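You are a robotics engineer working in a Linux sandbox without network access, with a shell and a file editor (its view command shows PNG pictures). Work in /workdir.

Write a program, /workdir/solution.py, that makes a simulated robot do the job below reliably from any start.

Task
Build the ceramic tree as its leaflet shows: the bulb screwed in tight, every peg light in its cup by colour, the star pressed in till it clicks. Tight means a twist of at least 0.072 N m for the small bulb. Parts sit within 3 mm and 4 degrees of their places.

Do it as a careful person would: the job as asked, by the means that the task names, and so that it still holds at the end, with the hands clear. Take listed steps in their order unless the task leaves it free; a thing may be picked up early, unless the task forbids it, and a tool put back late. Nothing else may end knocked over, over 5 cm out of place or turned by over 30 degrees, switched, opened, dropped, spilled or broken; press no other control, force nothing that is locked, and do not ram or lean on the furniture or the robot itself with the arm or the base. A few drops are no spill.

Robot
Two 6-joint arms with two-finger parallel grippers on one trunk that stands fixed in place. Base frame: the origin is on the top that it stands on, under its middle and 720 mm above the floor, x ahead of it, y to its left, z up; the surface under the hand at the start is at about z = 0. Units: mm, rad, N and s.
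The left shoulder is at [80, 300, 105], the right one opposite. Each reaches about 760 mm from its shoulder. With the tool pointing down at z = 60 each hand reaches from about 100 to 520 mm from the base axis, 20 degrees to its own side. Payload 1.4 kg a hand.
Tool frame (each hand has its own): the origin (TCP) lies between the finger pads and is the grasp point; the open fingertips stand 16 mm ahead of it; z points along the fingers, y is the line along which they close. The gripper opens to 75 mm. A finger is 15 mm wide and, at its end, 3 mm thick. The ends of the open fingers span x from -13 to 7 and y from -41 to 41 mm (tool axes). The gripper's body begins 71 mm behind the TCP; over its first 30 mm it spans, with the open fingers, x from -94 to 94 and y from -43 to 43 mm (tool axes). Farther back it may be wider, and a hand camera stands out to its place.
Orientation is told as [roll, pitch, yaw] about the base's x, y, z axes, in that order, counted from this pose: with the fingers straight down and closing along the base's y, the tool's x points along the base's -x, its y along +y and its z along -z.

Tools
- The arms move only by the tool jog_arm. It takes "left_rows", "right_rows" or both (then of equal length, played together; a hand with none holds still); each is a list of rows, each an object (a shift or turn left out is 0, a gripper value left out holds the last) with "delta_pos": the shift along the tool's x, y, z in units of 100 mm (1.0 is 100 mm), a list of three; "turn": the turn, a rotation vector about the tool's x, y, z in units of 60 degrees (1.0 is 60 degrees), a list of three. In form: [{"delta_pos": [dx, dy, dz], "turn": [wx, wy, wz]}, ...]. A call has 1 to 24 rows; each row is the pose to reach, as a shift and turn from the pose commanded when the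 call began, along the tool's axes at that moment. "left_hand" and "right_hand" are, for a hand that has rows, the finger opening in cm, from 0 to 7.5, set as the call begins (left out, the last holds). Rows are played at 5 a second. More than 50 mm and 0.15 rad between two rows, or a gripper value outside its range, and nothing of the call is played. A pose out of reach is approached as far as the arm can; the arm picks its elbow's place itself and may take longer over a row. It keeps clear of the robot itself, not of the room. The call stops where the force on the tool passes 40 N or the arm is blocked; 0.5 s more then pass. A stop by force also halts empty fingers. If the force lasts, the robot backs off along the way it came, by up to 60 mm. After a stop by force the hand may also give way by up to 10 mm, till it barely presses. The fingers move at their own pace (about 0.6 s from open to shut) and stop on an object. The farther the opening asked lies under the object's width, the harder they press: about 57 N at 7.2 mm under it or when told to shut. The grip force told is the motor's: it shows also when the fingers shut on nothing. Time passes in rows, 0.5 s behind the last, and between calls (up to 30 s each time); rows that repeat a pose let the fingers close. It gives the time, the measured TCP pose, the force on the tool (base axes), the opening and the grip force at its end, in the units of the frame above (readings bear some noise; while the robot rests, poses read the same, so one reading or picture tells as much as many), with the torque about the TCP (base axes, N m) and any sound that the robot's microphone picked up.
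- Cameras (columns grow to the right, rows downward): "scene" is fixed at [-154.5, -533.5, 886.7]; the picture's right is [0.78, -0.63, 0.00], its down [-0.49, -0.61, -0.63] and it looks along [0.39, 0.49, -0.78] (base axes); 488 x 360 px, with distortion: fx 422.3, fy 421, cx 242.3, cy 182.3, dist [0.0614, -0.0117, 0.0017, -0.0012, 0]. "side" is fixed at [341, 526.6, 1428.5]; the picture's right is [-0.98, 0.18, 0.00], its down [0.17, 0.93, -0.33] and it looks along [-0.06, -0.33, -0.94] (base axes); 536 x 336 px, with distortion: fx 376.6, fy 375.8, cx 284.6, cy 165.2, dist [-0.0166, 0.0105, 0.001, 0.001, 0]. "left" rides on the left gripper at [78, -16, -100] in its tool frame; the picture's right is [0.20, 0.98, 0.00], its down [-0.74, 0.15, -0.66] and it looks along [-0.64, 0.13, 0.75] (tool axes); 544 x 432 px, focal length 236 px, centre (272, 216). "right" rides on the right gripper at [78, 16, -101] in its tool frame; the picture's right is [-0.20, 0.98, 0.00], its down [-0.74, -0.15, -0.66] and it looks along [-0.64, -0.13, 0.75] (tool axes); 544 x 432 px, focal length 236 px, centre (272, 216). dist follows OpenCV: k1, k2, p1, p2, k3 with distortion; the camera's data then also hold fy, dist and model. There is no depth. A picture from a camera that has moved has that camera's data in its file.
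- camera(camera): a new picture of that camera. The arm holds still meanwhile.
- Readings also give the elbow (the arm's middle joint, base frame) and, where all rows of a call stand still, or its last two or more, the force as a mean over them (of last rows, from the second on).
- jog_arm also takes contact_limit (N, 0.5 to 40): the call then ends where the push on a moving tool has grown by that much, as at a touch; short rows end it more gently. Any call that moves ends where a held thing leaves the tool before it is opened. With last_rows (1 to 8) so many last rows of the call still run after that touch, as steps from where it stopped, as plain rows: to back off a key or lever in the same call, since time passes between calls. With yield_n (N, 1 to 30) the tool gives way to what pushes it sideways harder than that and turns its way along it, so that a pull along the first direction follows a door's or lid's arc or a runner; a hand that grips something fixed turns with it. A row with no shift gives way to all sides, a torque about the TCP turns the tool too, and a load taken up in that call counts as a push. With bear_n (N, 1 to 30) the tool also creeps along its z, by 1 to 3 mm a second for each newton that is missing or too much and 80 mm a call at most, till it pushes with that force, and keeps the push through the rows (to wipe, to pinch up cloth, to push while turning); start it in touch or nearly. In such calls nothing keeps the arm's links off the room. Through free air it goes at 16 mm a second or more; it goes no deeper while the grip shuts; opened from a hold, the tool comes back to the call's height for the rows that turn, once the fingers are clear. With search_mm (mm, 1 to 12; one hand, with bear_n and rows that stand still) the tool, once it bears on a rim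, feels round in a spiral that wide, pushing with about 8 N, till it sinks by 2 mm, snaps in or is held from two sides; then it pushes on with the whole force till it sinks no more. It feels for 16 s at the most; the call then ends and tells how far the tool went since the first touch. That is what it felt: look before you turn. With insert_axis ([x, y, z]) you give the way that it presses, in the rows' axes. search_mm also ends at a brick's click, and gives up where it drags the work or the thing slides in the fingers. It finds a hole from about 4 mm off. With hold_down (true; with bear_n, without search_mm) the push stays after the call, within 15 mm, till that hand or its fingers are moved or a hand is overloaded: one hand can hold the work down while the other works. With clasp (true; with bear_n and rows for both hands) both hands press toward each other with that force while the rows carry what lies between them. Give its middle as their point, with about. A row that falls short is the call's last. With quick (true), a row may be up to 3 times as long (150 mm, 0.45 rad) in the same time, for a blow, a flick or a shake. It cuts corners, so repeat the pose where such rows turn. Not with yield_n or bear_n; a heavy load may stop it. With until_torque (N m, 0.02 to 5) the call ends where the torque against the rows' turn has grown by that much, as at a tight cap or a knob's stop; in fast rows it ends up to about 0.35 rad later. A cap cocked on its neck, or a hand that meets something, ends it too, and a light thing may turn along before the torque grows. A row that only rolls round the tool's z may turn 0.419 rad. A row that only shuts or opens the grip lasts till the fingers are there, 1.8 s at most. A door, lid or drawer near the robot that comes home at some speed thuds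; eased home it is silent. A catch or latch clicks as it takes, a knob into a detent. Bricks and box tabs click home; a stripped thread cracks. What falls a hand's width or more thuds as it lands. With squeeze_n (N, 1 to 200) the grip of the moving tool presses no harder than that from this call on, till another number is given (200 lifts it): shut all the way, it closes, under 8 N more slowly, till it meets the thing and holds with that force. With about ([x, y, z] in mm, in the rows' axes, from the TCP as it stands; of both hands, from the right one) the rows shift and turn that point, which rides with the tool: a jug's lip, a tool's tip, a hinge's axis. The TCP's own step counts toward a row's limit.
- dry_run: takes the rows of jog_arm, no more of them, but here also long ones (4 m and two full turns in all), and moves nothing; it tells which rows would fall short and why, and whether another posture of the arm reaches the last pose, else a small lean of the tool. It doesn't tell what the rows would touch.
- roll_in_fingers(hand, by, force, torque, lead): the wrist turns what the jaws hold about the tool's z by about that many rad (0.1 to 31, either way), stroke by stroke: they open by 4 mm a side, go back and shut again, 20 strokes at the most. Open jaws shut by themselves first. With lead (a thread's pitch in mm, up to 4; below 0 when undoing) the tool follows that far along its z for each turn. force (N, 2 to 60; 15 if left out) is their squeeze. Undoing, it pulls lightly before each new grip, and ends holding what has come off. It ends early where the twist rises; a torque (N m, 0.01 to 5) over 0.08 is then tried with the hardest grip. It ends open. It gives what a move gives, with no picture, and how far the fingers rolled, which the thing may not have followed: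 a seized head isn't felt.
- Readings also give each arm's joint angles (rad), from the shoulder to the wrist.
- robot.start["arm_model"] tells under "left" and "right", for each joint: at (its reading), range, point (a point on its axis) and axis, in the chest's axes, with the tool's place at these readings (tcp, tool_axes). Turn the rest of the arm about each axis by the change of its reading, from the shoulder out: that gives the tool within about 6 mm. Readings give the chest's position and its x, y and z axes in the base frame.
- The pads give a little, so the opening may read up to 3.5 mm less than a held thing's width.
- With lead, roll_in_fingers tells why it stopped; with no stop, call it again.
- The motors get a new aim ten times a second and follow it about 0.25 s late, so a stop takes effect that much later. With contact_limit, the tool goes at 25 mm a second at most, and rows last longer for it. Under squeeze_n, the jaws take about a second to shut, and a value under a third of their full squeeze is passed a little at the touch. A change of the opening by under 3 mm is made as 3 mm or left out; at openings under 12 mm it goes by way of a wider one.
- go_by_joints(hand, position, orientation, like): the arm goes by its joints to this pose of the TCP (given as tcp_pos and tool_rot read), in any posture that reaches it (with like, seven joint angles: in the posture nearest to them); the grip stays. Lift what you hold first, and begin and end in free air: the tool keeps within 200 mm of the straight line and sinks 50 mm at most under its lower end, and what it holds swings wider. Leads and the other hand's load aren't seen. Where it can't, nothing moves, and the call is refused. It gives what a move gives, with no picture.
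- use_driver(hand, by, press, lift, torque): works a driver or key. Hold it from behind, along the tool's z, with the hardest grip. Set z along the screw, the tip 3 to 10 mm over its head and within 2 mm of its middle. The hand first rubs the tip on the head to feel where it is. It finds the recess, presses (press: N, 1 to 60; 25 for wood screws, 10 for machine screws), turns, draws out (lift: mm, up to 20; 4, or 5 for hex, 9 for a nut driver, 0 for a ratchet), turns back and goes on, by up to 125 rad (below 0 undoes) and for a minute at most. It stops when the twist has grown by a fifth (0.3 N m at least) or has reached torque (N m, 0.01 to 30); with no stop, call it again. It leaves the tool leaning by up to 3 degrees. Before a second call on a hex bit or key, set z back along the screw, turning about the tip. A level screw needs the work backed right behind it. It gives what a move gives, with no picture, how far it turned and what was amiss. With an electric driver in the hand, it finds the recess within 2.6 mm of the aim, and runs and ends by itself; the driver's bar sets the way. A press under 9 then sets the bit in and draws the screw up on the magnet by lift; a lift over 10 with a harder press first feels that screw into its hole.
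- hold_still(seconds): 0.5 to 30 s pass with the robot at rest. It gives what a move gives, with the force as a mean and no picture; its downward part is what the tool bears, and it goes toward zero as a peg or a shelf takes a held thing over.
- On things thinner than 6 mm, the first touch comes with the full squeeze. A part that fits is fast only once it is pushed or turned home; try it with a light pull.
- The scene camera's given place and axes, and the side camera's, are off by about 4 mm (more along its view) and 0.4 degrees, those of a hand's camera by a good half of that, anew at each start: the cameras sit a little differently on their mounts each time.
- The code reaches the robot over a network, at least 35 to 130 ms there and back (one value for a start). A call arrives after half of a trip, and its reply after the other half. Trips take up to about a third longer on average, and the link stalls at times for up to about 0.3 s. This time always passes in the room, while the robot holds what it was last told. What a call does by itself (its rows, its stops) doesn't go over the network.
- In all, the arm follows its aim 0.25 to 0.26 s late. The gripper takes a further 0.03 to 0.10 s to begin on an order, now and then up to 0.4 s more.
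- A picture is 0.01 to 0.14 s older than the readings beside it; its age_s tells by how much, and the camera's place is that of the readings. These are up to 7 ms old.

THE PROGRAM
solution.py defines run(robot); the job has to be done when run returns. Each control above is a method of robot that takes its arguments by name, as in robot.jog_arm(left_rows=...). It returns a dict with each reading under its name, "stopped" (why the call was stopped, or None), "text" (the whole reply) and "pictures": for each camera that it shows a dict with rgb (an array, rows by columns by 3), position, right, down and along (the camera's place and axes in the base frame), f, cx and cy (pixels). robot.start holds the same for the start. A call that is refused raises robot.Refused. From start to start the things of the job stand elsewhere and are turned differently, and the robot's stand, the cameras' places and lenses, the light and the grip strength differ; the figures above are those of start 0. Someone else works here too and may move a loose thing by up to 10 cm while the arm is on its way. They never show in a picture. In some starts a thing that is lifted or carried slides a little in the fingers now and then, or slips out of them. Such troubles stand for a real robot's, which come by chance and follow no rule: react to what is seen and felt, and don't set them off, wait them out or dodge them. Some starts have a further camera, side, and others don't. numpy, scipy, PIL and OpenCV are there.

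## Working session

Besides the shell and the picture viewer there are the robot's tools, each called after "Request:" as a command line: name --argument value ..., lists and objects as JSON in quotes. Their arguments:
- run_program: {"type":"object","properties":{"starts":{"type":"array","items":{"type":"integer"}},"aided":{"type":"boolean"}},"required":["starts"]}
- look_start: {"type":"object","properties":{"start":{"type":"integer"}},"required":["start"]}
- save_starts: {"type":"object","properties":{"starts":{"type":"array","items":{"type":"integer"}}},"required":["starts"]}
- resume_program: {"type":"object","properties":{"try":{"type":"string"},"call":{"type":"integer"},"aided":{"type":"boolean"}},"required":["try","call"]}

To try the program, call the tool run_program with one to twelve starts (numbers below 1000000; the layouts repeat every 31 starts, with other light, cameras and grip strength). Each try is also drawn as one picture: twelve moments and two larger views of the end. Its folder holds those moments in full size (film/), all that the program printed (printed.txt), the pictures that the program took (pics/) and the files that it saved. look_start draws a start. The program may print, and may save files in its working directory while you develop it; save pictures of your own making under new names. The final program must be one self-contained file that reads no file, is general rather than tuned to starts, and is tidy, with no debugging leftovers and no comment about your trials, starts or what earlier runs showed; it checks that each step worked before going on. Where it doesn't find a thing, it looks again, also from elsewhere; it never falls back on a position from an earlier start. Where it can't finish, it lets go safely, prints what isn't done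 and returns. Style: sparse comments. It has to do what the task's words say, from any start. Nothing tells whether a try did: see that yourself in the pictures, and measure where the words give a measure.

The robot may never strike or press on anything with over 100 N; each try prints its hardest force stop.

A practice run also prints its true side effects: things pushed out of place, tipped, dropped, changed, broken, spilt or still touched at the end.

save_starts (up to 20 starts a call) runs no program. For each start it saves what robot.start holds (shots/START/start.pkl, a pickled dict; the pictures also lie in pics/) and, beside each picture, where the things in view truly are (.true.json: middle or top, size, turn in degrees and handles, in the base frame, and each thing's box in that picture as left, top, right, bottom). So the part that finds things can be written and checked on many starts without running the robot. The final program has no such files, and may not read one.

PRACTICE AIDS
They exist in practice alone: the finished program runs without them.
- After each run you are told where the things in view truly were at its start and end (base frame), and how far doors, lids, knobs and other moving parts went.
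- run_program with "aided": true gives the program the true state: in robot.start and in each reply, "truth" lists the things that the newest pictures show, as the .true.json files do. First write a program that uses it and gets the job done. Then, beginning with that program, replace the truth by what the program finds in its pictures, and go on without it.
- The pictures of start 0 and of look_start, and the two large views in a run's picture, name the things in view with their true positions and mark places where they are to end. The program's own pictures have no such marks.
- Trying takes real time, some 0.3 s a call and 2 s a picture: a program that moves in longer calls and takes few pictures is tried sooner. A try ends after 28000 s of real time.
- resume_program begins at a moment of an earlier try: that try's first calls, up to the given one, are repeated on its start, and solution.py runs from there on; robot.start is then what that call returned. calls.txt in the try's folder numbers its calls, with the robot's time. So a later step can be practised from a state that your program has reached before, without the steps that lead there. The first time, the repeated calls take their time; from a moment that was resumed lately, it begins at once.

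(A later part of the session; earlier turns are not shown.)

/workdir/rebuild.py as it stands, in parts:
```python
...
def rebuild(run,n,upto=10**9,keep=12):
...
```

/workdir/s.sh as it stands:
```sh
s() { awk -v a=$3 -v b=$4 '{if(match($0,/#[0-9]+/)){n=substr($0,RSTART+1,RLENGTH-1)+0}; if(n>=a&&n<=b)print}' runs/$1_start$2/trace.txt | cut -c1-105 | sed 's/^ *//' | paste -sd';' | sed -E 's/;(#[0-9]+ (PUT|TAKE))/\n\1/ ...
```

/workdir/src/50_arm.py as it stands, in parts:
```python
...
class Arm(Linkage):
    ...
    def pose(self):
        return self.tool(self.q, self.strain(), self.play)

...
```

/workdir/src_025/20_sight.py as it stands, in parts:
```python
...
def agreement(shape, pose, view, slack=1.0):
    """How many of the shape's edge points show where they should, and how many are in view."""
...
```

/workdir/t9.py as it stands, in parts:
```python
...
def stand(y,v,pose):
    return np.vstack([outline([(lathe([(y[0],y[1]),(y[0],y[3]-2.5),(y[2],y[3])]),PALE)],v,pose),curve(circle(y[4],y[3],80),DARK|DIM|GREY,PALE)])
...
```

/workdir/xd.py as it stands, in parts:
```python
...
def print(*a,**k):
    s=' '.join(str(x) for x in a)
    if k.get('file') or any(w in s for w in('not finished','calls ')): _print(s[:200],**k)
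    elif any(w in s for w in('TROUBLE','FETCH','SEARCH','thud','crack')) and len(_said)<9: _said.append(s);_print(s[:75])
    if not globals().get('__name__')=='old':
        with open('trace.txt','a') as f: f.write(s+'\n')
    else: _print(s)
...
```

```bash
cd /workdir && export OMP_NUM_THREADS=1 OPENBLAS_NUM_THREADS=1; ls runs/030_start1272/pics | grep png | sort -n | tail -n +27 | sed 's/.png//; s/_left/L/; s/_right/R/' | tr '\n' ' '; cat > t101.py <<'EOF'
from rebuild import *
j,V=rebuild('030','1272',keep=44);st=j.room.stand.pose[0]
for v in V:
    out=[]
    for t in j.room.parts:
        if isinstance(t.shape,Tier):
            p=fit(t.shape,t.seat.pose(),[v],np.diag([2,2,.7,.004,.004,.03]));h=agreement(t.shape,p,v)[0]
            out.append(f'{t.shape.name[:3]}{(p[0]-st)[:2].round(1)}{h}' if h>50 else '-')
    print(v.n,v.arm.side[0],*out)
EOF
timeout 500 python t101.py
```

```text
070R 077R 081R 085R 104R 111L 125L 135L 150L 161L 176L 186L 197L 206L 210L 218L 222L 225L 229L 233L 239L 243L 246L 263L 267L 273L 277L 280L 288L 291L 296L 301L 304L 306L 316L 319L 323L 330L 332L 334L 342L 345L 350R 358R 361R 367R 393R 396R 401R 413R 417R 427R 436R 445R 466R 469R 474R 480R 482R 491R 501R 510R 525R 528R 535L 541L 552L 556R 566R 569R 578R 587R 597R 625R 630L 635L 638L 641L 648L 651L 656L 663L 666L 668L 675L 678L 683R 696R 699R 702R 716R 719R 723R 736R 739R 743R 768R 771R 778L 782L 793L 797L 802L 805L 808L 827L 831L 840L 843L 846L 852L 855L 861R 874R 877R 886R 895R 904R 1009R 1012R 1023R 1027R 1031R 1043R 1046R 1055R 1064R 1073R 1094R 1097R 1103L 1107L 1118L 1121L 1125L 1138L 1142L 1147L 1160L 1165R 1170R 1175R 1184R 1193R 1203R 1233R 1240R 1241R 1244R 1247L 1249L 1251L 1253L 1256L 1259L 1264R 1266R 1269L 1271L 1274L 895 r - med[-1.7 -2.1]89 sma[-1.2 -3.7]110
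904 r - med[-1.9 -2.1]86 sma[-1.4 -3.6]107
1009 r - med[-1.4 -1.8]88 sma[-0.6 -1.7]111
1012 r - med[-0.7 -1.8]84 sma[ 0.1 -1.9]109
1023 r - med[-0.9 -1.9]94 sma[ 0.4 -1.2]89
1027 r - med[-1.3 -2. ]91 sma[ 0.  -1.3]136
1031 r - - -
1043 r - - -
1046 r - - sma[ 1.4 -2.9]118
1055 r - - sma[ 0.1 -1.8]85
1064 r - - sma[-0.9 -1.9]84
1073 r - - sma[-1.7 -2.6]80
1094 r - - sma[-2.1 -2.8]94
1097 r - - sma[-1.7 -3.3]98
1103 l - - sma[-0.7 -2.3]156
1107 l - - sma[-1.4 -2.6]100
1118 l - - sma[-1.7 -2.1]155
1121 l - - sma[-2.1 -2.5]158
1125 l - - sma[-2.1 -3.1]103
1138 l - - sma[-1.8 -2.3]157
1142 l - - sma[-1.7 -2.6]157
1147 l - - sma[-2.  -2.8]104
1160 l - - sma[-1.3 -2.1]157
1165 r - - -
1170 r - - -
1175 r - - sma[-1.5 -3.1]111
1184 r - - sma[-2.1 -2.3]108
1193 r - - sma[-2.5 -2.8]109
1203 r - - sma[-2.5 -3. ]107
1233 r - - sma[-3.1 -2.7]115
1240 r - - sma[-2.2 -3.5]124
1241 r - - sma[-2.  -3.4]124
1244 r lar[-0.3 -1.1]72 med[-0.4 -1. ]87 sma[-1.  -1.5]109
1247 l - med[-2.5 -2.2]64 sma[-3.3 -3.2]140
1249 l lar[-1.6 -2.3]67 med[-1.6 -2.1]70 sma[-2.6 -3.1]111
1251 l - med[ 0.2 -2.4]77 -
1253 l lar[-1.4 -2.9]54 - -
1256 l lar[-1.8 -3.2]62 med[-1.8 -3. ]56 -
1259 l lar[-1.8 -2.5]70 med[-1.8 -2.4]89 sma[-2.8 -3.5]57
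1264 r - - sma[-1.8 -3.1]58
1266 r - med[-1.8 -2.5]51 sma[-2.7 -3.9]91
1269 l lar[-1.2 -2.4]62 med[-1.2 -2.3]62 sma[-2.2 -3.4]87
1271 l lar[-0.7 -1.7]60 med[-0.8 -1.4]75 sma[-1.8 -2.5]129
1274 l - - sma[-3.  -3.3]115
```

```bash
cd /workdir && . ./s.sh; for r in "022 110" "024 105" "024 102" "024 103" "024 96"; do set -- $r; awk '/TAKE.*bulb/{on=1} on&&/dip|IN |down|check|bear/{print} /screw/{exit}' runs/$1_start$2/trace.txt | sed 's/^ *//' | paste -sd';' | sed -E 's/ +/ /g' | cut -c1-1300; done; ls states | tr '\n' ' '
```

```text
dip 4.0 [-0.3 -0.1 -1.5] [0.1 0.2 2.9];dip 2.5 [0.1 0.2 2.9] [0.3 0. 3. ];dip 2.5 [0.3 0. 3. ] [0.4 0.1 3.2];IN [0. 0.];#83 down [0.4 0.1 -1.8|0.5 -0.3 -0.1];dip 6.6 [-0.2 0.8 -4.1] [-0.2 -0. 0.2];dip 2.5 [-0.2 -0. 0.2] [-0.5 -0.1 0.5];dip 2.5 [-0.5 -0.1 0.5] [-1.1 -0. 0.8];dip -5.3 [-1.1 -0. 0.8] [-0.7 1.9 -2.8];dip 6.3 [-2.3 1.5 -3.8] [-2.8 0.3 -0.4];dip 2.9 [-2.8 0.3 -0.4] [-3.7 -0.5 -0.5];dip 3.0 [-3.7 -0.5 -0.5] [-3.8 -0.2 -0.3];dip -4.2 [-3.8 -0.2 -0.3] [-4. 1.4 -3.5];dip 6.1 [ 2.1 -0.1 -3.6] [ 1.5 -1.7 -1.5];dip 4.0 [ 1.5 -1.7 -1.5] [ 0.3 -1.5 -0.9];dip 3.4 [ 0.3 -1.5 -0.9] [-0. -0.9 -0.4];dip -4.1 [-0. -0.9 -0.4] [ 0.1 -0.8 -3.5];dip 6.4 [-1.3 -0.6 -3.9] [-2. -2.1 -0.8];dip 3.3 [-2. -2.1 -0.8] [-2.3 -2.1 -0.3];dip 2.8 [-2.3 -2.1 -0.3] [-2.5 -1.4 -0.1];dip -4.4 [-2.5 -1.4 -0.1] [-2.4 -0.9 -3.8];dip 6.2 [ 0.9 2.6 -3.7] [ 0.4 2.1 -2. ];dip 4.5 [ 0.4 2.1 -2. ] [-0.5 0.1 -0.8];dip 3.3 [-0.5 0.1 -0.8] [-0.4 0.5 0.1];dip -4.6 [-0.4 0.5 0.1] [-0.4 0.6 -2.8];dip 6.2 [ 0.8 -1.1 -3.7] [ 0.1 -2.3 -1.7];dip 4.2 [ 0.1 -2.3 -1.7] [-1.4 -2.5 -1.3];dip 3.8 [-1.4 -2.5 -1.3] [-2. -2.3 -0.9];dip -3.6 [-2. -2.3 -0.9] [-1.5 -2. -3.3];dip 6.1 [-0.6 2.7 -3.6] [-1. 0.9 0. ];dip 2.5 [-1. 0.9 0. ] [-1.5 0.8 0.2];dip 2.5 [-1.5 0.8 0.2] [-1.3 -0.9 2.7];IN [ 0.8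 -1.8];#189 down [-0.1 -0.1 -1.1|-1.7 0.
dip0 [-0.1 -0.4 -3.6] [ 0.3 -0.3 -0.8];dip2.5 [ 0.4 -0.5 -0.6];dip4.5 [ 0.9 -0.4 -0.3];dip0 [ 1. -1.4 -3. ] [ 1.5 -1.5 -1.2];dip2.5 [ 1.8 -1.7 -0.9];dip4.5 [ 1.7 -2.1 -1.2];dip0 [-1.2 0.7 -3. ] [-0.2 0.7 2.9];dip2.5 [-0.2 0.6 3. ];IN [ 1.5 -1.3];bear 5 [306.5 71.6 85. ] [2.0, 1.1, 4.6];bear 0 [306.5 71.5 85. ] [0.4, 0.9, 0.1];#103 down [-1.1 1.2 -2.2|0.1 -0.1 0.2];#106 check [0.2 0.4 0.4|2.2 1.7 0.3] 0.86
#73 down [1.6 1.9 -2.1|1.1 -0.9 -0.2];dip0 [ 0.1 0.5 -3.7] [-0.3 -0. 1.1];dip2.5 [-0.7 -0.4 1.1];dip4.5 [-0.2 -0.6 3. ];IN [0. 0.];bear 5 [281. 87.3 86.4] [1.3, 1.3, 4.2];bear 0 [280.8 88. 86.4] [1.1, 0.3, 0.9];#108 down [0.2 0.4 -2.2|-0.7 0.2 0.2];#111 check [-0.9 0.1 3.3|-0.0 -0.8 -0.1] 0.86
dip0 [-0.3 0.5 -3.6] [-0. -1.3 1.4];dip2.5 [ 0.2 -1.4 3. ];dip4.5 [-0.1 -1.9 2.8];IN [0. 0.];bear 5 [291.9 180.4 84.7] [1.0, 0.5, 3.3];bear 0 [292.3 179.8 84.1] [1.4, 1.7, -1.1];#101 down [0.3 -1.2 -2.2|-1.4 -0.6 -0.1];#104 check [-0.6 -0.5 1.9|0.2 -0.4 0.2] 0.9
dip0 [-0.1 -0.2 -2.5] [0. 0.3 2. ];dip2.5 [0.2 0.1 2.2];dip4.5 [-0.1 0.5 2.9];IN [0. 0.];bear 5 [293.2 88.1 84.2] [-0.3, 4.9, 5.4];bear 0 [293. 88.1 83.6] [0.8, 0.0, -0.6];#79 down [2.3 -1.0 0.1|0.5 0.5 0.2];#82 check [-1.0 0.3 2.6|0.2 0.3 0.8] 0.9
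11.pkl 26.pkl 3.pkl 31.pkl 32.pkl 33.pkl 36.pkl 37.pkl 39.pkl 41.pkl 43.pkl 46.pkl 47.pkl 48.pkl 49.pkl 9.pkl 
```

```bash
cd /workdir && cp final_030.py solution.py && wc -l src/* && cat mk.sh && cat src/70_job.py
```

```text
  167 src/10_geom.py
  155 src/20_sight.py
  205 src/30_shapes.py
  160 src/35_room.py
  106 src/40_calib.py
  163 src/45_find.py
  176 src/50_arm.py
  222 src/55_plan.py
  666 src/70_job.py
 2020 total
#!/bin/sh
cd /workdir; cat src/*.py "$@" > solution.py; python3 -m py_compile solution.py && wc -l solution.py
# ---------------------------------------------------------------- the job

# Postures of the left arm, high over its half of the table; the right arm mirrors them.
OUTLOOKS = np.array([
    [-0.5, 0.3, 1.2, 1.4, -0.2, -1.2], [-0.1, 0.4, 1.5, 1.4, 0.8, -1.0], [0.6, -0.3, 1.8, 1.3, -0.1, -1.1],
    [0.8, 0.0, 2.0, 1.2, 0.5, -1.5], [0.3, -0.2, 2.2, 1.4, 0.9, -1.1], [-0.4, -0.3, 2.2, 0.4, 0.5, -1.6],
    [-0.5, -0.4, 2.0, 1.3, 0.5, -0.8], [0.8, -0.3, 2.0, 1.4, 0.0, 1.2], [0.1, -0.2, 1.8, 1.4, 0.3, 1.6],
    [-0.1, -0.1, 2.0, 1.2, -0.7, 1.6], [-0.5, 0.1, 1.9, 1.0, -1.0, 1.4]])
RAISED = np.array([0.0, 0.2, 1.3, 1.3, 0.0, 0.0])
PARKED = np.array([0.4, -0.4, 1.8, 1.3, 0.0, 0.0])
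# Where to feel for a hole: along the line of sight, in which a picture tells least, and across it.
PROBES = [(0, 0), (2, 0), (-2, 0), (1, 1.7), (-1, -1.7), (-1, 1.7), (1, -1.7), (4, 0), (-4, 0)]


def mirrored(q, arm):
    return q * [arm.sign, 1, 1, 1, arm.sign, arm.sign]


def as_it_is(part):
    return part


def astray(tier):
    """How far a seated tier is off its place: in mm or in degrees, whichever is more."""
    off = gap(tier.seat.pose(), tier.pose)
    return max(norm(off[:2]), np.degrees(abs(off[5])))


def plan_points(step):
    return np.stack(np.meshgrid(np.arange(0, 640, step), np.arange(-680, 680, step), indexing='ij'), -1)


def rough_board(shape, views, sign):
    """The best overlap of a board's outline with the wood on one side of the table."""
    grid = plan_points(5.0)
    points = np.dstack([grid, np.full(grid.shape[:2], BOARD_TOP)])
    votes = np.zeros(grid.shape[:2], 'f4')
    for view in views:
        labels = view.colours(points)
        votes += (labels & WOOD > 0) * 1.0 - (labels & TABLE > 0)
    size = tuple((shape.half[1::-1] / 2.5).astype(int))
    overlap = cv2.boxFilter(np.sign(votes), -1, size, borderType=cv2.BORDER_CONSTANT)
    best = np.where(sign * grid[..., 1] > 100, overlap, -1).argmax()
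    return Thing(shape, standing([*grid.reshape(-1, 2)[best], 0]))


class Job:
    def __init__(self, robot):
        self.robot, self.arms = robot, [Arm(robot, 'left'), Arm(robot, 'right')]
        self.room = self.calibration = None
        self.busy = self.target = None  # the arm that isn't parked, and the seat that it makes for
        self.failures = 0  # in a row

    # -------- looking

    def survey(self):
        views = []
        for arm in self.arms:
            arm.errors = ARM_USUAL
            arm.relax()
            arm.glide([mirrored(RAISED, arm)])
            for q in OUTLOOKS:
                arm.glide([mirrored(q, arm)])
                views.append(arm.look())
            arm.glide([mirrored(PARKED, arm)])
        boards = [rough_board(WORK_BOARD, views, 1), rough_board(PARTS_BOARD, views, -1)]
        self.calibration = Calibration(self.arms, boards)
        if self.calibration.learn(views, (50, 30, 14, 6, 3, 2)) < 0.75:
            raise Trouble('the boards were not found')
        self.calibration.fix_boards()
        self.room = Room(self.arms, boards)
        self.find_missing(views)
        for part in self.room.parts:
            part.sure = True

    def find_missing(self, views):
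        for shape in sorted(dict.fromkeys(PARTS), key=lambda shape: -shape.reach):
            find(self.room, shape, views)

    def look(self, arm):
        """A new picture; it refines the calibration and shows which loose parts have moved."""
        view = arm.look()
        self.calibration.learn([view], (3, 2))
        view.eye = arm.eye(view.state)
        if arm.held:
            self.measure_held(arm, view)
            return view
        for part in self.room.parts:
            if part.seat not in self.room.built:
                value = credit(self.room, part.shape, part.pose, [view], part)
                if value is not None and (part.lost or norm(part.pose[0] - view.eye[0]) < 290):
                    others = [other for other in self.room.known(part.shape) if other.sure and other is not part]
                    part.lost = value < 0.3 or self.room.gap_at(part.point(part.shape.middle), others) < 0
        self.find_missing([view])
        return view

    def measure_held(self, arm, view):
        """Refines how the part lies in the fingers; it may have slid or swung between the pads."""
        shape, was = arm.held.shape, arm.held.pose
        if arm.width < shape.width - 6:
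            raise Trouble(f'the {shape.name} is not in the fingers')
        if not self.room.in_sight(view.eye[0], compose(arm.pose(), was)[0] + 5 * UP):
            return
        view = view.from_tool()

        def refined(pose, shift, swing, reaches):
            doubt = carry(pose[0] - PAD) @ np.diag([shift, 0.6, shift, 0.015, swing, 0.015])
            return fit(shape, pose, [view], doubt, reaches)

        def merit(pose):
            hits, count = agreement(shape, pose, view, 0.7)
            return likeness(shape, pose, view)[0] + hits / max(count, 60)

        slid = [(PAD + [x, 0, z] + spin(1, a) @ (was[0] - PAD), spin(1, a) @ was[1])
                for x in range(-6, 7, 3) for z in range(-6, 10, 3) for a in rad([-50, -25, 0, 25, 50, 180])]
        slid = [was] + sorted(slid, key=lambda pose: -likeness(shape, pose, view)[0])[:5]
        moved = max((refined(pose, 2.5, 0.2, (9, 5, 3, 2)) for pose in slid),
                    key=lambda pose: merit(pose) - 0.01 * min(norm(gap(pose, was) * [1, 1, 1, 12, 12, 12]), 20))
        kept = refined(was, 0.8, 0.03, (5, 3, 2))
        p, R = moved if merit(moved) > max(merit(kept) + 0.2, 1) else kept
        if shape is STAR and abs(R[1, 1]) > 0.98:  # its faces lie flat on the pads
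            R = rot(np.cross(R[:, 1], R[1, 1] * EY)) @ R
        arm.held.pose = p, R

    def locate(self, host, *views):
        """Where pictures show a seat's host to be. What stands on a tier moves with it."""
        tier = host in self.room.parts
        pose = fit(host.shape, host.pose, views, np.diag([1, 1, 0.7, 0.004, 0.004, 0.03 if tier else 0.003]))
        if sum(agreement(host.shape, pose, view)[0] for view in views) < 25:
            return host.pose
        if tier:
            host.pose = pose
            for part in self.room.parts:
                if part.seat and part.seat.host is host:
                    part.pose = part.seat.pose()
        return pose

    def loose(self, shape):
        return [part for part in self.room.known(shape) if part.seat not in self.room.built]

    def tour(self, point=None):
        """Pictures from the outlooks that are clear and, if a point is given, face it."""
        if self.busy:
            yield self.look(self.busy)
        for arm in sorted(self.arms, key=lambda arm: arm is not self.busy):
            for q in mirrored(OUTLOOKS, arm):
                eye, axes = arm.eye((q,))
                facing = point is None or angle(unit(point - eye), axes[:, 2]) < 0.7 and norm(point - eye) < 420
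                if facing and self.room.clearances(arm, q, arm.spheres()).min() > 15:
                    self.travel(arm, q)
                    yield self.look(arm)

    def search(self, shape):
        """Looks over the table till a missing part of this shape shows."""
        views, known = [], len(self.room.known(shape))
        for view in self.tour():
            views.append(view)
            if len(self.room.known(shape)) > known:
                return
        self.room.mirages.clear()
        find(self.room, shape, views)
        if len(self.room.known(shape)) <= known:
            raise Trouble(f'a {shape.name} is not to be seen')

    def close_looks(self, part):
        views = []
        for arm, q in vantages(self.room, part.point(part.shape.middle), part.shape.radius):
            self.travel(arm, q)
            views.append(self.look(arm))
        return views

    def examine(self, part):
        """Looks at a newly found part from close above, to be sure of it and of how it lies."""
        shape, point = part.shape, part.point(part.shape.middle)

        def nearby():
            return [other for other in self.room.known(shape)
                    if not other.sure and norm(other.point(shape.middle) - point) < 40 + shape.radius]

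        views = self.close_looks(part)
        for other in nearby():
            other.lost = True
        find(self.room, shape, views)
        if not nearby():
            self.room.mirages.append(point)
        for other in nearby():
            other.sure = True

    def scrutinise(self, light):
        """Looks at a light on the tree from close by; if it leans in its cup it counts as loose, if gone as lost."""
        shape, views, pivot = light.shape, self.close_looks(light), carry(-PEG_STEM * UP)

        def score(pose):
            return credit(self.room, shape, pose, views, light) or 0

        self.locate(light.seat.host, *views)
        value = credit(self.room, shape, light.pose, views, light)
        if value is not None:
            leans = [nudged(light.pose, pivot @ np.r_[2.5 * UP, 0.4 * heading(a)]) for a in rad(np.arange(0, 360, 45))]
            pose = fit(shape, max(leans, key=score), views, pivot @ np.diag([0.7, 0.7, 1.5, 0.1, 0.1, 0.1]))
            light.lost = max(value, score(pose)) < 0.4
            if value < 0.65 and score(pose) > max(value + 0.15, 0.4) and angle(pose[1][:, 2]) > rad(14):
                light.pose, light.seat = pose, None

    def inspect(self):
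        """Looks the tree over, and more closely at the lights that don't show well."""
        views = list(self.tour(self.room.stand.point(100)))
        fitted = [part for part in self.room.parts if part.seat in self.room.built]
        for part in fitted:
            if isinstance(part.shape, Tier):
                self.locate(part, *views)
        for part in fitted:
            if isinstance(part.seat.host.shape, Tier):
                value = credit(self.room, part.shape, part.pose, views, part)
                part.lost = value is not None and value < 0.3
                if part.shape is not STAR and (value or 0) < 0.68:
                    self.scrutinise(part)

    # -------- moving

    def travel(self, arm, goal):
        if self.busy not in (None, arm):
            self.park()
        self.busy = arm
        for corner in route(self.room, arm, goal):
            arm.glide([corner], 25 if arm.held else 35)

    def park(self):
        if self.busy:
            self.travel(self.busy, mirrored(PARKED, self.busy))
            self.busy = None

    def reach(self, arm, part, grip, form=as_it_is):
        """Brings the open fingers round a part, or round what form makes of it."""
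        shape = part.shape

        def tool():
            return tuple(poses[grip] for poses in grip_poses(self.room, form(part).shape, form(part).pose)[0])

        planned = tool()
        part.snags[self.arms.index(arm)] += 4 * ((GRIPS * GRIPS[grip]).sum((2, 3)) > 2.85)
        arm.grip(form(part).shape.width + SPARE)
        self.travel(arm, arm.joints(shifted(planned, min(HOVER, part.seat.lift if part.seat else HOVER) * UP)))
        view = self.look(arm)
        may_roll = isinstance(shape, Lamp) and not upright(part.pose)
        if may_roll and (credit(self.room, shape, part.pose, [view], part) or 1) < 0.7:
            part.lost = True
            find(self.room, shape, [view])
        if not part.lost:
            part.pose = fit(shape, part.pose, [view], doubt_about(shape, part.pose, 1.0, 0.5, 0.02, 0.05), (7, 4, 2))
        if part.lost or norm(gap(tool(), planned) * [1, 1, 1, 20, 20, 20]) > 6:
            raise Trouble(f'the {shape.name} has moved')
        arm.slide(shifted(tool(), 12 * UP))
        arm.settle(shifted(tool(), 12 * UP), PAD, 1.5)
        arm.settle(tool(), PAD, 0.55)
        if norm(arm.miss(tool(), PAD)[:3]) > 3:
            raise Trouble(f'the fingers did not get round the {shape.name}')

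    def grasp(self, arm, part, widest=0):
        shape, hold = part.shape, compose(invert(arm.pose()), part.pose)
        with contextlib.suppress(Trouble):
            arm.grip(0, shape.squeeze, 8)
        if not shape.width - 5 < arm.width < max(shape.width, widest) + 4:
            part.lost = True
            raise Trouble(f'the fingers missed the {shape.name}')
        self.room.parts.remove(part)
        part.snags[:] = 0
        off_middle = (hold[0] + shape.waist * hold[1][:, 2])[1]
        arm.held, part.pose, part.seat = part, shifted(hold, -off_middle * EY), None

    def release(self, arm, roomy=False):
        """Lets go and lifts the hand; where there is room, it opens wide and draws back."""
        part, arm.held = arm.held, None
        part.pose = compose(arm.pose(), part.pose)
        self.room.parts.append(part)
        arm.grip(max(part.shape.width, arm.width) + SPARE * (3 if roomy else 1), part.shape.squeeze, 6)
        arm.slide(shifted(arm.pose(), HOVER * (-arm.pose()[1][:, 2] if roomy else UP)))
        return part

    def take(self, arm, part, grip, form=as_it_is):
        lift, axis = part.seat.lift if part.seat else HOVER, part.pose[1][:, 2]
        self.reach(arm, part, grip, form)
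        self.grasp(arm, part, form(part).shape.width)
        if isinstance(part.shape, Lamp) and rad(12) < angle(axis) < rad(45):  # it leans in a hole
            arm.slide(shifted(arm.pose(), 6 * axis), 3)
        arm.slide(shifted(arm.pose(), lift * UP), 6)
        self.look(arm)

    def fetch(self, part):
        """Lifts a lying lamp that no square grip reaches into the open."""
        def bundle(stand_in, height, shift):
            spot = part.point(height)
            return Thing(stand_in, standing([*(spot + shift)[:2], self.room.floor(spot)]))

        ways = catches(part.shape)
        costs = part.snags + [[grip_costs(self.room, arm, way[0], bundle(*way).pose) + extra for arm in self.arms]
                              for *way, extra in ways]
        if np.isinf(costs.min()):
            raise Trouble(f'the {part.shape.name} is out of reach')
        k, side, *grip = np.unravel_index(costs.argmin(), costs.shape)
        arm, way = self.arms[side], ways[k][:3]
        self.reach(arm, part, tuple(grip), lambda _: bundle(*way))
        stand_in = Thing(way[0], compose(invert(arm.pose()), bundle(*way).pose))
        self.grasp(arm, part, part.shape.height)
        with contextlib.suppress(Trouble):  # the lamp may swing into line as it leaves the table
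            arm.slide(shifted(arm.pose(), 6 * UP), 3)
        arm.slide(shifted(arm.pose(), HOVER * UP), 6)
        self.lay_down(arm, stand_in)

    def lay_down(self, arm, stand_in=None):
        """Lets the held part go just over a free spot, whichever way it lies in the fingers."""
        shape = arm.held.shape
< truncated lines 326-369 >
...), part.pose[0], 0.9)
        self.lower(arm, seat, tool(0))
        self.check(arm, self.release(arm, part.shape is STAR and seat in self.room.built), seat)

    def feel_in(self, arm, rim, depth):
        """Dips the held part's foot into a hole, here and there if it meets the rim; returns the shift that went in."""
        foot = arm.held.pose[0]
        sight = unit((rim[1] @ (foot - arm.mount[0])) * [1, 1, 0])
        for along, across in PROBES:
            shift = along * sight + across * np.cross(UP, sight)
            arc = arm.slopes(foot)[:3, 1] / arm.slopes(foot)[2, 1]
            arm.settle(shifted(rim, shift + 4 * arc), foot, 0.35, way=arc)
            for force in (0, 2.5, 4.5):
                sunk = arm.miss(rim, foot)[2]
                if sunk < depth + 0.5:
                    arm.dip(foot, 3 - min(sunk, 0), force)
            *drift, sunk = arm.miss(shifted(rim, shift), foot)[:3]
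            if sunk > depth and norm(drift) < (3.2 if isinstance(arm.held.shape, Lamp) else 7):
                return shift
            arm.dip(foot, -4.5 - sunk)
        arm.slide(shifted(rim, 14 * UP))
        raise Trouble(f'the {arm.held.shape.name} did not go in')

    def lower(self, arm, seat, goal):
        """Takes the held part down to the bottom of its seat; if it won't go there, it is lifted off again."""
        shape, foot = arm.held.shape, arm.held.pose[0]
        arm.sounds = ''
        if seat.host:
            goal = shifted(goal, self.feel_in(arm, shifted(goal, seat.depth * UP), min(4.5, seat.depth / 2)))
        if isinstance(shape, Tier):
            arm.settle(shifted(goal, 3 * UP), foot, 0.4, 5)
        arm.settle(goal, foot, 0.5, 3)
        crowning = shape is STAR and seat in self.room.built
        if not (self.press(arm) if crowning else arm.miss(goal, foot)[2] > -4.5 and self.shows_in(arm, seat)):
            arm.slide(shifted(goal, (seat.depth + 14) * UP))
            raise Trouble(f'the {shape.name} did not go home')
        if shape is BULB and seat in self.room.built:
            arm.bear(5)
            arm.bear(0)
        if crowning:
            with contextlib.suppress(Trouble):
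                off = (seat.host.seat.pose()[0] - self.locate(seat.host, arm.look())[0]) * [1, 1, 0]
                arm.settle(shifted(arm.pose(), off), foot, 1.0, 4)

    def shows_in(self, arm, seat):
        """Whether a peg light that is still held shows in its cup, and has not slid down beside it."""
        if not (seat.host in self.room.parts and isinstance(arm.held.shape, Lamp)):
            return True
        view = self.look(arm)
        p, R = compose(arm.pose(), arm.held.pose)
        return norm((p - compose(self.locate(seat.host, view), seat.place)[0])[:2]) < 6 and angle(R[:, 2]) < rad(25)

    def press(self, arm):
        """Pushes down, harder and harder, till a catch is heard to take."""
        def clicked():
            return 'snap' in arm.sounds or 'click' in arm.sounds

        with contextlib.suppress(Trouble):
            for force in range(6, 40, 3):
                if not clicked():
                    arm.bear(force)
            arm.bear(0)
        return clicked()

    def check(self, arm, part, seat):
        """Sees whether a part that was let go sits in its seat; if not, it counts as loose."""
        shape = part.shape
        part.seat, part.sure = seat if seat.host else None, bool(seat.host)
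        view = self.look(arm)
        if not seat.host:
            return
        tier = isinstance(shape, Tier)
        place = seat.pose() if tier else compose(self.locate(seat.host, view), seat.place)
        doubt = np.diag([1.5, 1.5, 1.5, 0.02, 0.02, 0.06] if tier else [0.7, 0.7, 3, 0.04, 0.04, 0.05])
        pose = fit(shape, place, [view], doubt, (9, 5, 3, 2))
        off, value = gap(pose, place), credit(self.room, shape, pose, [view], part)
        gone = value is not None and value < 0.4
        part.pose = pose if tier else seat.pose()
        clicked = shape is STAR and seat in self.room.built
        if not clicked and (gone or norm(off[:3]) > (3.5 if tier else 5.5) or norm(off[3:5]) > rad(5 if tier else 10)):
            part.pose, part.seat, part.lost, part.sure = pose, None, gone, not gone
            raise Trouble(f'the {shape.name} does not sit right')

    def recover(self):
        """Gets the hand free after a step that went wrong."""
        self.failures += 1
        arm = self.busy
        if not arm:
            return
        if arm.held and arm.width < arm.held.shape.width - 6:
            arm.held = None
        with contextlib.suppress(Trouble):
            if not arm.held and arm.reply[f'{arm.side}_finger_force'] > 2:
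                arm.grip(min(max(arm.width, 12) + SPARE, 75))
            if self.room.clearances(arm, arm.q, arm.spheres()).min() < 8:
                arm.slide(shifted(arm.pose(), 25 * UP))

    def holding(self):
        return self.busy and self.busy.held

    def withdraw(self):
        """Sets down what is still held and takes the hands away."""
        for _ in range(3):
            try:
                if self.holding():
                    self.put(self.busy, self.aside(self.busy))
                return self.park()
            except Trouble:
                self.recover()
        if self.holding():
            arm = self.busy
            for _ in range(10):
                arm.slide(shifted(arm.pose(), (2 - self.room.clearances(arm, arm.q, arm.spheres()).min()) * UP))
            self.release(arm)

    # -------- building

    def pick(self, shape, parts, seats):
        """Takes up the part that is the easiest to bring to one of the seats, or does what has to come first."""
        def by_tips(part):
            return Thing(STAR_TIPS, part.pose, part.seat)

        doubtful = [part for part in parts if not part.sure]
        if not parts:
            return self.search(shape)
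        if doubtful:
            return self.examine(doubtful[0])
        for part, seat in itertools.product(parts, seats):
            if norm(part.pose[0] - seat.pose()[0]) < 12:  # what is stuck in a seat has to come out first
                parts, seats = [part], [seat]
        plans = [(as_it_is, 1), (as_it_is, 0.2), (by_tips, 0.5)][:3 if shape is STAR else 2]
        for form, margin in plans:
            k, arm, grip, self.target = next_move(self.room, [*map(form, parts)], seats, min(self.failures, 3), margin)
            if isinstance(shape, Lamp) and not upright(parts[k].pose) and (not arm or parts[k].snags.max() > 10):
                return self.fetch(parts[k])
            if arm:
                return self.take(arm, parts[k], grip, form)
        parts[k].sure = False
        raise Trouble(f'no grip brings the {shape.name} to its place')

    def transfer(self, shape, parts, seats):
        """One try at bringing one of the parts, or the one that is held, nearer to one of the seats."""
        try:
            if not self.holding():
                self.pick(shape, parts, seats)
            if self.holding():
                stuck = not self.target or self.failures % 5 == 4
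                self.put(self.busy, self.aside(self.busy) if stuck else self.target)
                self.failures = 0
        except Trouble:
            self.recover()

    def install(self, shape, seats):
        """Fills the seats with parts of one shape."""
        self.room.built.update(dict.fromkeys(seats, shape))
        self.failures = 0
        for _ in range(16 + 6 * len(seats)):
            if not self.room.empty_seats(shape):
                return
            if self.failures < 10:
                self.transfer(shape, self.loose(shape), self.room.empty_seats(shape))
        self.withdraw()
        raise Trouble(f'the {shape.name} could not be brought to its place')

    def make_room(self):
        """Takes away the parts that the large tier would cover, touch or hem in at an arm's foot."""
        def too_near(part):
            middle = part.point(part.shape.height / 2)
            at_foot = any(norm((middle - arm.footing()[0])[:2]) < 105 for arm in self.arms)
            space = 130 if at_foot else 25 if part.shape.height > 60 else 15
            return part.shape is not LARGE and not part.seat and self.room.off_tree(middle) < space

        self.failures = 0
        for _ in range(24):
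            near = self.holding() or next(filter(too_near, self.room.parts), None)
            if not near:
                return
            if self.failures < 10:
                self.transfer(near.shape, [] if near.lost else [near], spare_seats(self.room, near.shape))
        raise Trouble('there is no room for the tree')

    def straighten(self, tier):
        """Brings a seated tier to the tree's axis and the leaflet's bearing."""
        for _ in range(3):
            if astray(tier) < 1.8:
                return
            costs = np.array([grip_costs(self.room, arm, tier.shape, tier.pose) for arm in self.arms])
            if np.isinf(costs.min()):
                return
            side, *grip = np.unravel_index(costs.argmin(), costs.shape)
            arm, seat, self.target = self.arms[side], tier.seat, tier.seat
            self.reach(arm, tier, tuple(grip))
            self.grasp(arm, tier)
            self.look(arm)
            goal = compose(seat.pose(), invert(tier.pose))
            arm.slide(shifted(goal, 2 * UP), 2)
            arm.settle(shifted(goal, 2 * UP), tier.pose[0], 0.35)
            arm.settle(goal, tier.pose[0], 0.5, 2)
            self.check(arm, self.release(arm), seat)

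    def stroke(self, arm, bulb, turns, squeeze):
        """Turns the bulb once through the given grips and returns the twists that the wrist met."""
        tools = bulb.point(BULB.waist) - turns @ PAD, turns
        path, twists = arm.joints(tools), []
        arm.settle((tools[0][0], turns[0]), PAD, 0.6)
        arm.grip(0, squeeze, 8)
        if arm.width < BULB.width - 6:
            bulb.seat, bulb.lost = None, True
            raise Trouble('the bulb is not in its socket')
        for half in np.array_split(path[1:], 2):
            arm.glide(half, 40, False, 2)
            twists.append(STIFFNESS[5] * (half[-1] - arm.q)[5])
        arm.grip(BULB.width + SPARE)
        arm.glide(path[::-1], 42, False)
        view, stand = self.look(arm), self.room.stand
        seen = self.locate(stand, view)
        stand.pose = shifted(stand.pose, (seen[0] - stand.pose[0]) * [0.5, 0.5, 0])
        guess = compose(seen, standing([0, 0, bulb.pose[0][2] - stand.pose[0][2]]))
        foot = fit(BULB, guess, [view], np.diag([0.2, 0.2, 2, 0.005, 0.005, 0.005]), (5, 3, 2))[0]
        bulb.pose = shifted(stand.pose, np.clip((foot - seen[0])[2], BULB_HOME - 1, BULB_LOOSE + 2) * UP)
        return twists

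    def tighten(self, bulb):
        """Screws the bulb down, till the fingers slip on it with well over the twist that is asked."""
        costs = np.array([grip_costs(self.room, arm, BULB, bulb.pose)[:, VERTICAL] for arm in self.arms])
        for steps in (18, 12, 6):
            sums = sum(np.roll(costs, k, 1) for k in range(steps + 1))
            if np.isfinite(sums.min()):
                break
        else:
            raise Trouble('there is no room to turn the bulb')
        side, first = np.unravel_index(sums.argmin(), sums.shape)
        arm, stand, squeeze, idle = self.arms[side], self.room.stand, 6, [0.07]
        self.reach(arm, bulb, (first, VERTICAL))
        turns = stand.pose[1] @ GRIPS[first - np.arange(steps + 1), VERTICAL]
        turned = 0
        while turned < 220:
            # Fingers that slip on a tight bulb walk off it in a long stroke.
            length = steps if squeeze == 6 else 6
            twists, turned = self.stroke(arm, bulb, turns[:length + 1], squeeze), turned + length
            proud = bulb.pose[0][2] - stand.pose[0][2] - BULB_HOME
            if proud > 2:
                idle += twists
            elif squeeze > 6 and min(twists) - np.median(idle) > 1.5 * TIGHT:
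                return arm.slide(shifted(arm.pose(), HOVER * UP))
            if squeeze > 6 or turned > 130 or proud < 2 and max(twists) - np.median(idle) > 0.5 * TIGHT:
                squeeze = np.clip(squeeze + 2, 14, 20)
        raise Trouble('the bulb is not tight')

    def screw_in(self, socket):
        self.install(BULB, [socket])
        self.tighten(self.room.filling(socket))

    def stack(self, shape, seat):
        self.install(shape, [seat])
        self.straighten(self.room.filling(seat))

    def touch_up(self, top):
        """Looks the tree over and puts right what has shifted, till all of it sits."""
        room = self.room
        for last in (False, False, True):
            self.insist(self.inspect)
            missing = [shape for shape in dict.fromkeys(PARTS) if room.empty_seats(shape)]
            askew = room.filling(top) is None or astray(room.filling(top)) > 3.2
            if last or not (missing or askew):
                break
            if askew:
                self.insist(self.stack, SMALL, top)
            for shape in missing:
                self.install(shape, room.empty_seats(shape))
        for seat, shape in room.built.items():
            if room.filling(seat) is None or isinstance(shape, Tier) and astray(room.filling(seat)) > 4:
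                raise Trouble(f'the {shape.name} does not sit right')

    def insist(self, step, *details):
        for _ in range(2):
            try:
                return step(*details)
            except Trouble:
                self.recover()
        step(*details)

    def build(self):
        self.insist(self.survey)
        stand = self.room.stand
        self.insist(self.screw_in, Seat(stand, standing([0, 0, BULB_LOOSE]), 5))
        self.make_room()
        for shape, height, turn, pegs in LEAFLET:
            over_bulb = BULB_HOME + BULB.height + 14 - height
            seat = Seat(stand, standing([0, 0, height], rad(turn)), COLLAR, max(HOVER, over_bulb))
            self.insist(self.stack, shape, seat)
            tier = self.room.filling(seat)
            cups = [Seat(tier, standing(cup - PEG_STEM * UP), PEG_STEM) for cup in shape.cups]
            for peg in dict.fromkeys(pegs):
                with contextlib.suppress(Trouble):
                    self.install(peg, [cup for cup, wanted in zip(cups, pegs) if wanted is peg])
            self.insist(self.stack, shape, seat)
        self.install(STAR, [Seat(tier, standing([0, 0, SMALL.height - STAR_STEM]), STAR_STEM, STAR_LIFT)])
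        self.touch_up(seat)


def run(robot):
    job = Job(robot)
    try:
        job.build()
    except Trouble as trouble:
        fitted = [shape for seat, shape in job.room.built.items() if job.room.filling(seat)] if job.room else []
        left = [shape.name for shape in dict.fromkeys(PARTS) if fitted.count(shape) < PARTS.count(shape)]
        print(f'The tree is not finished: {trouble}. Not in place: {", ".join(left) or "nothing else"}.')
    with contextlib.suppress(Trouble):
        job.withdraw()
```

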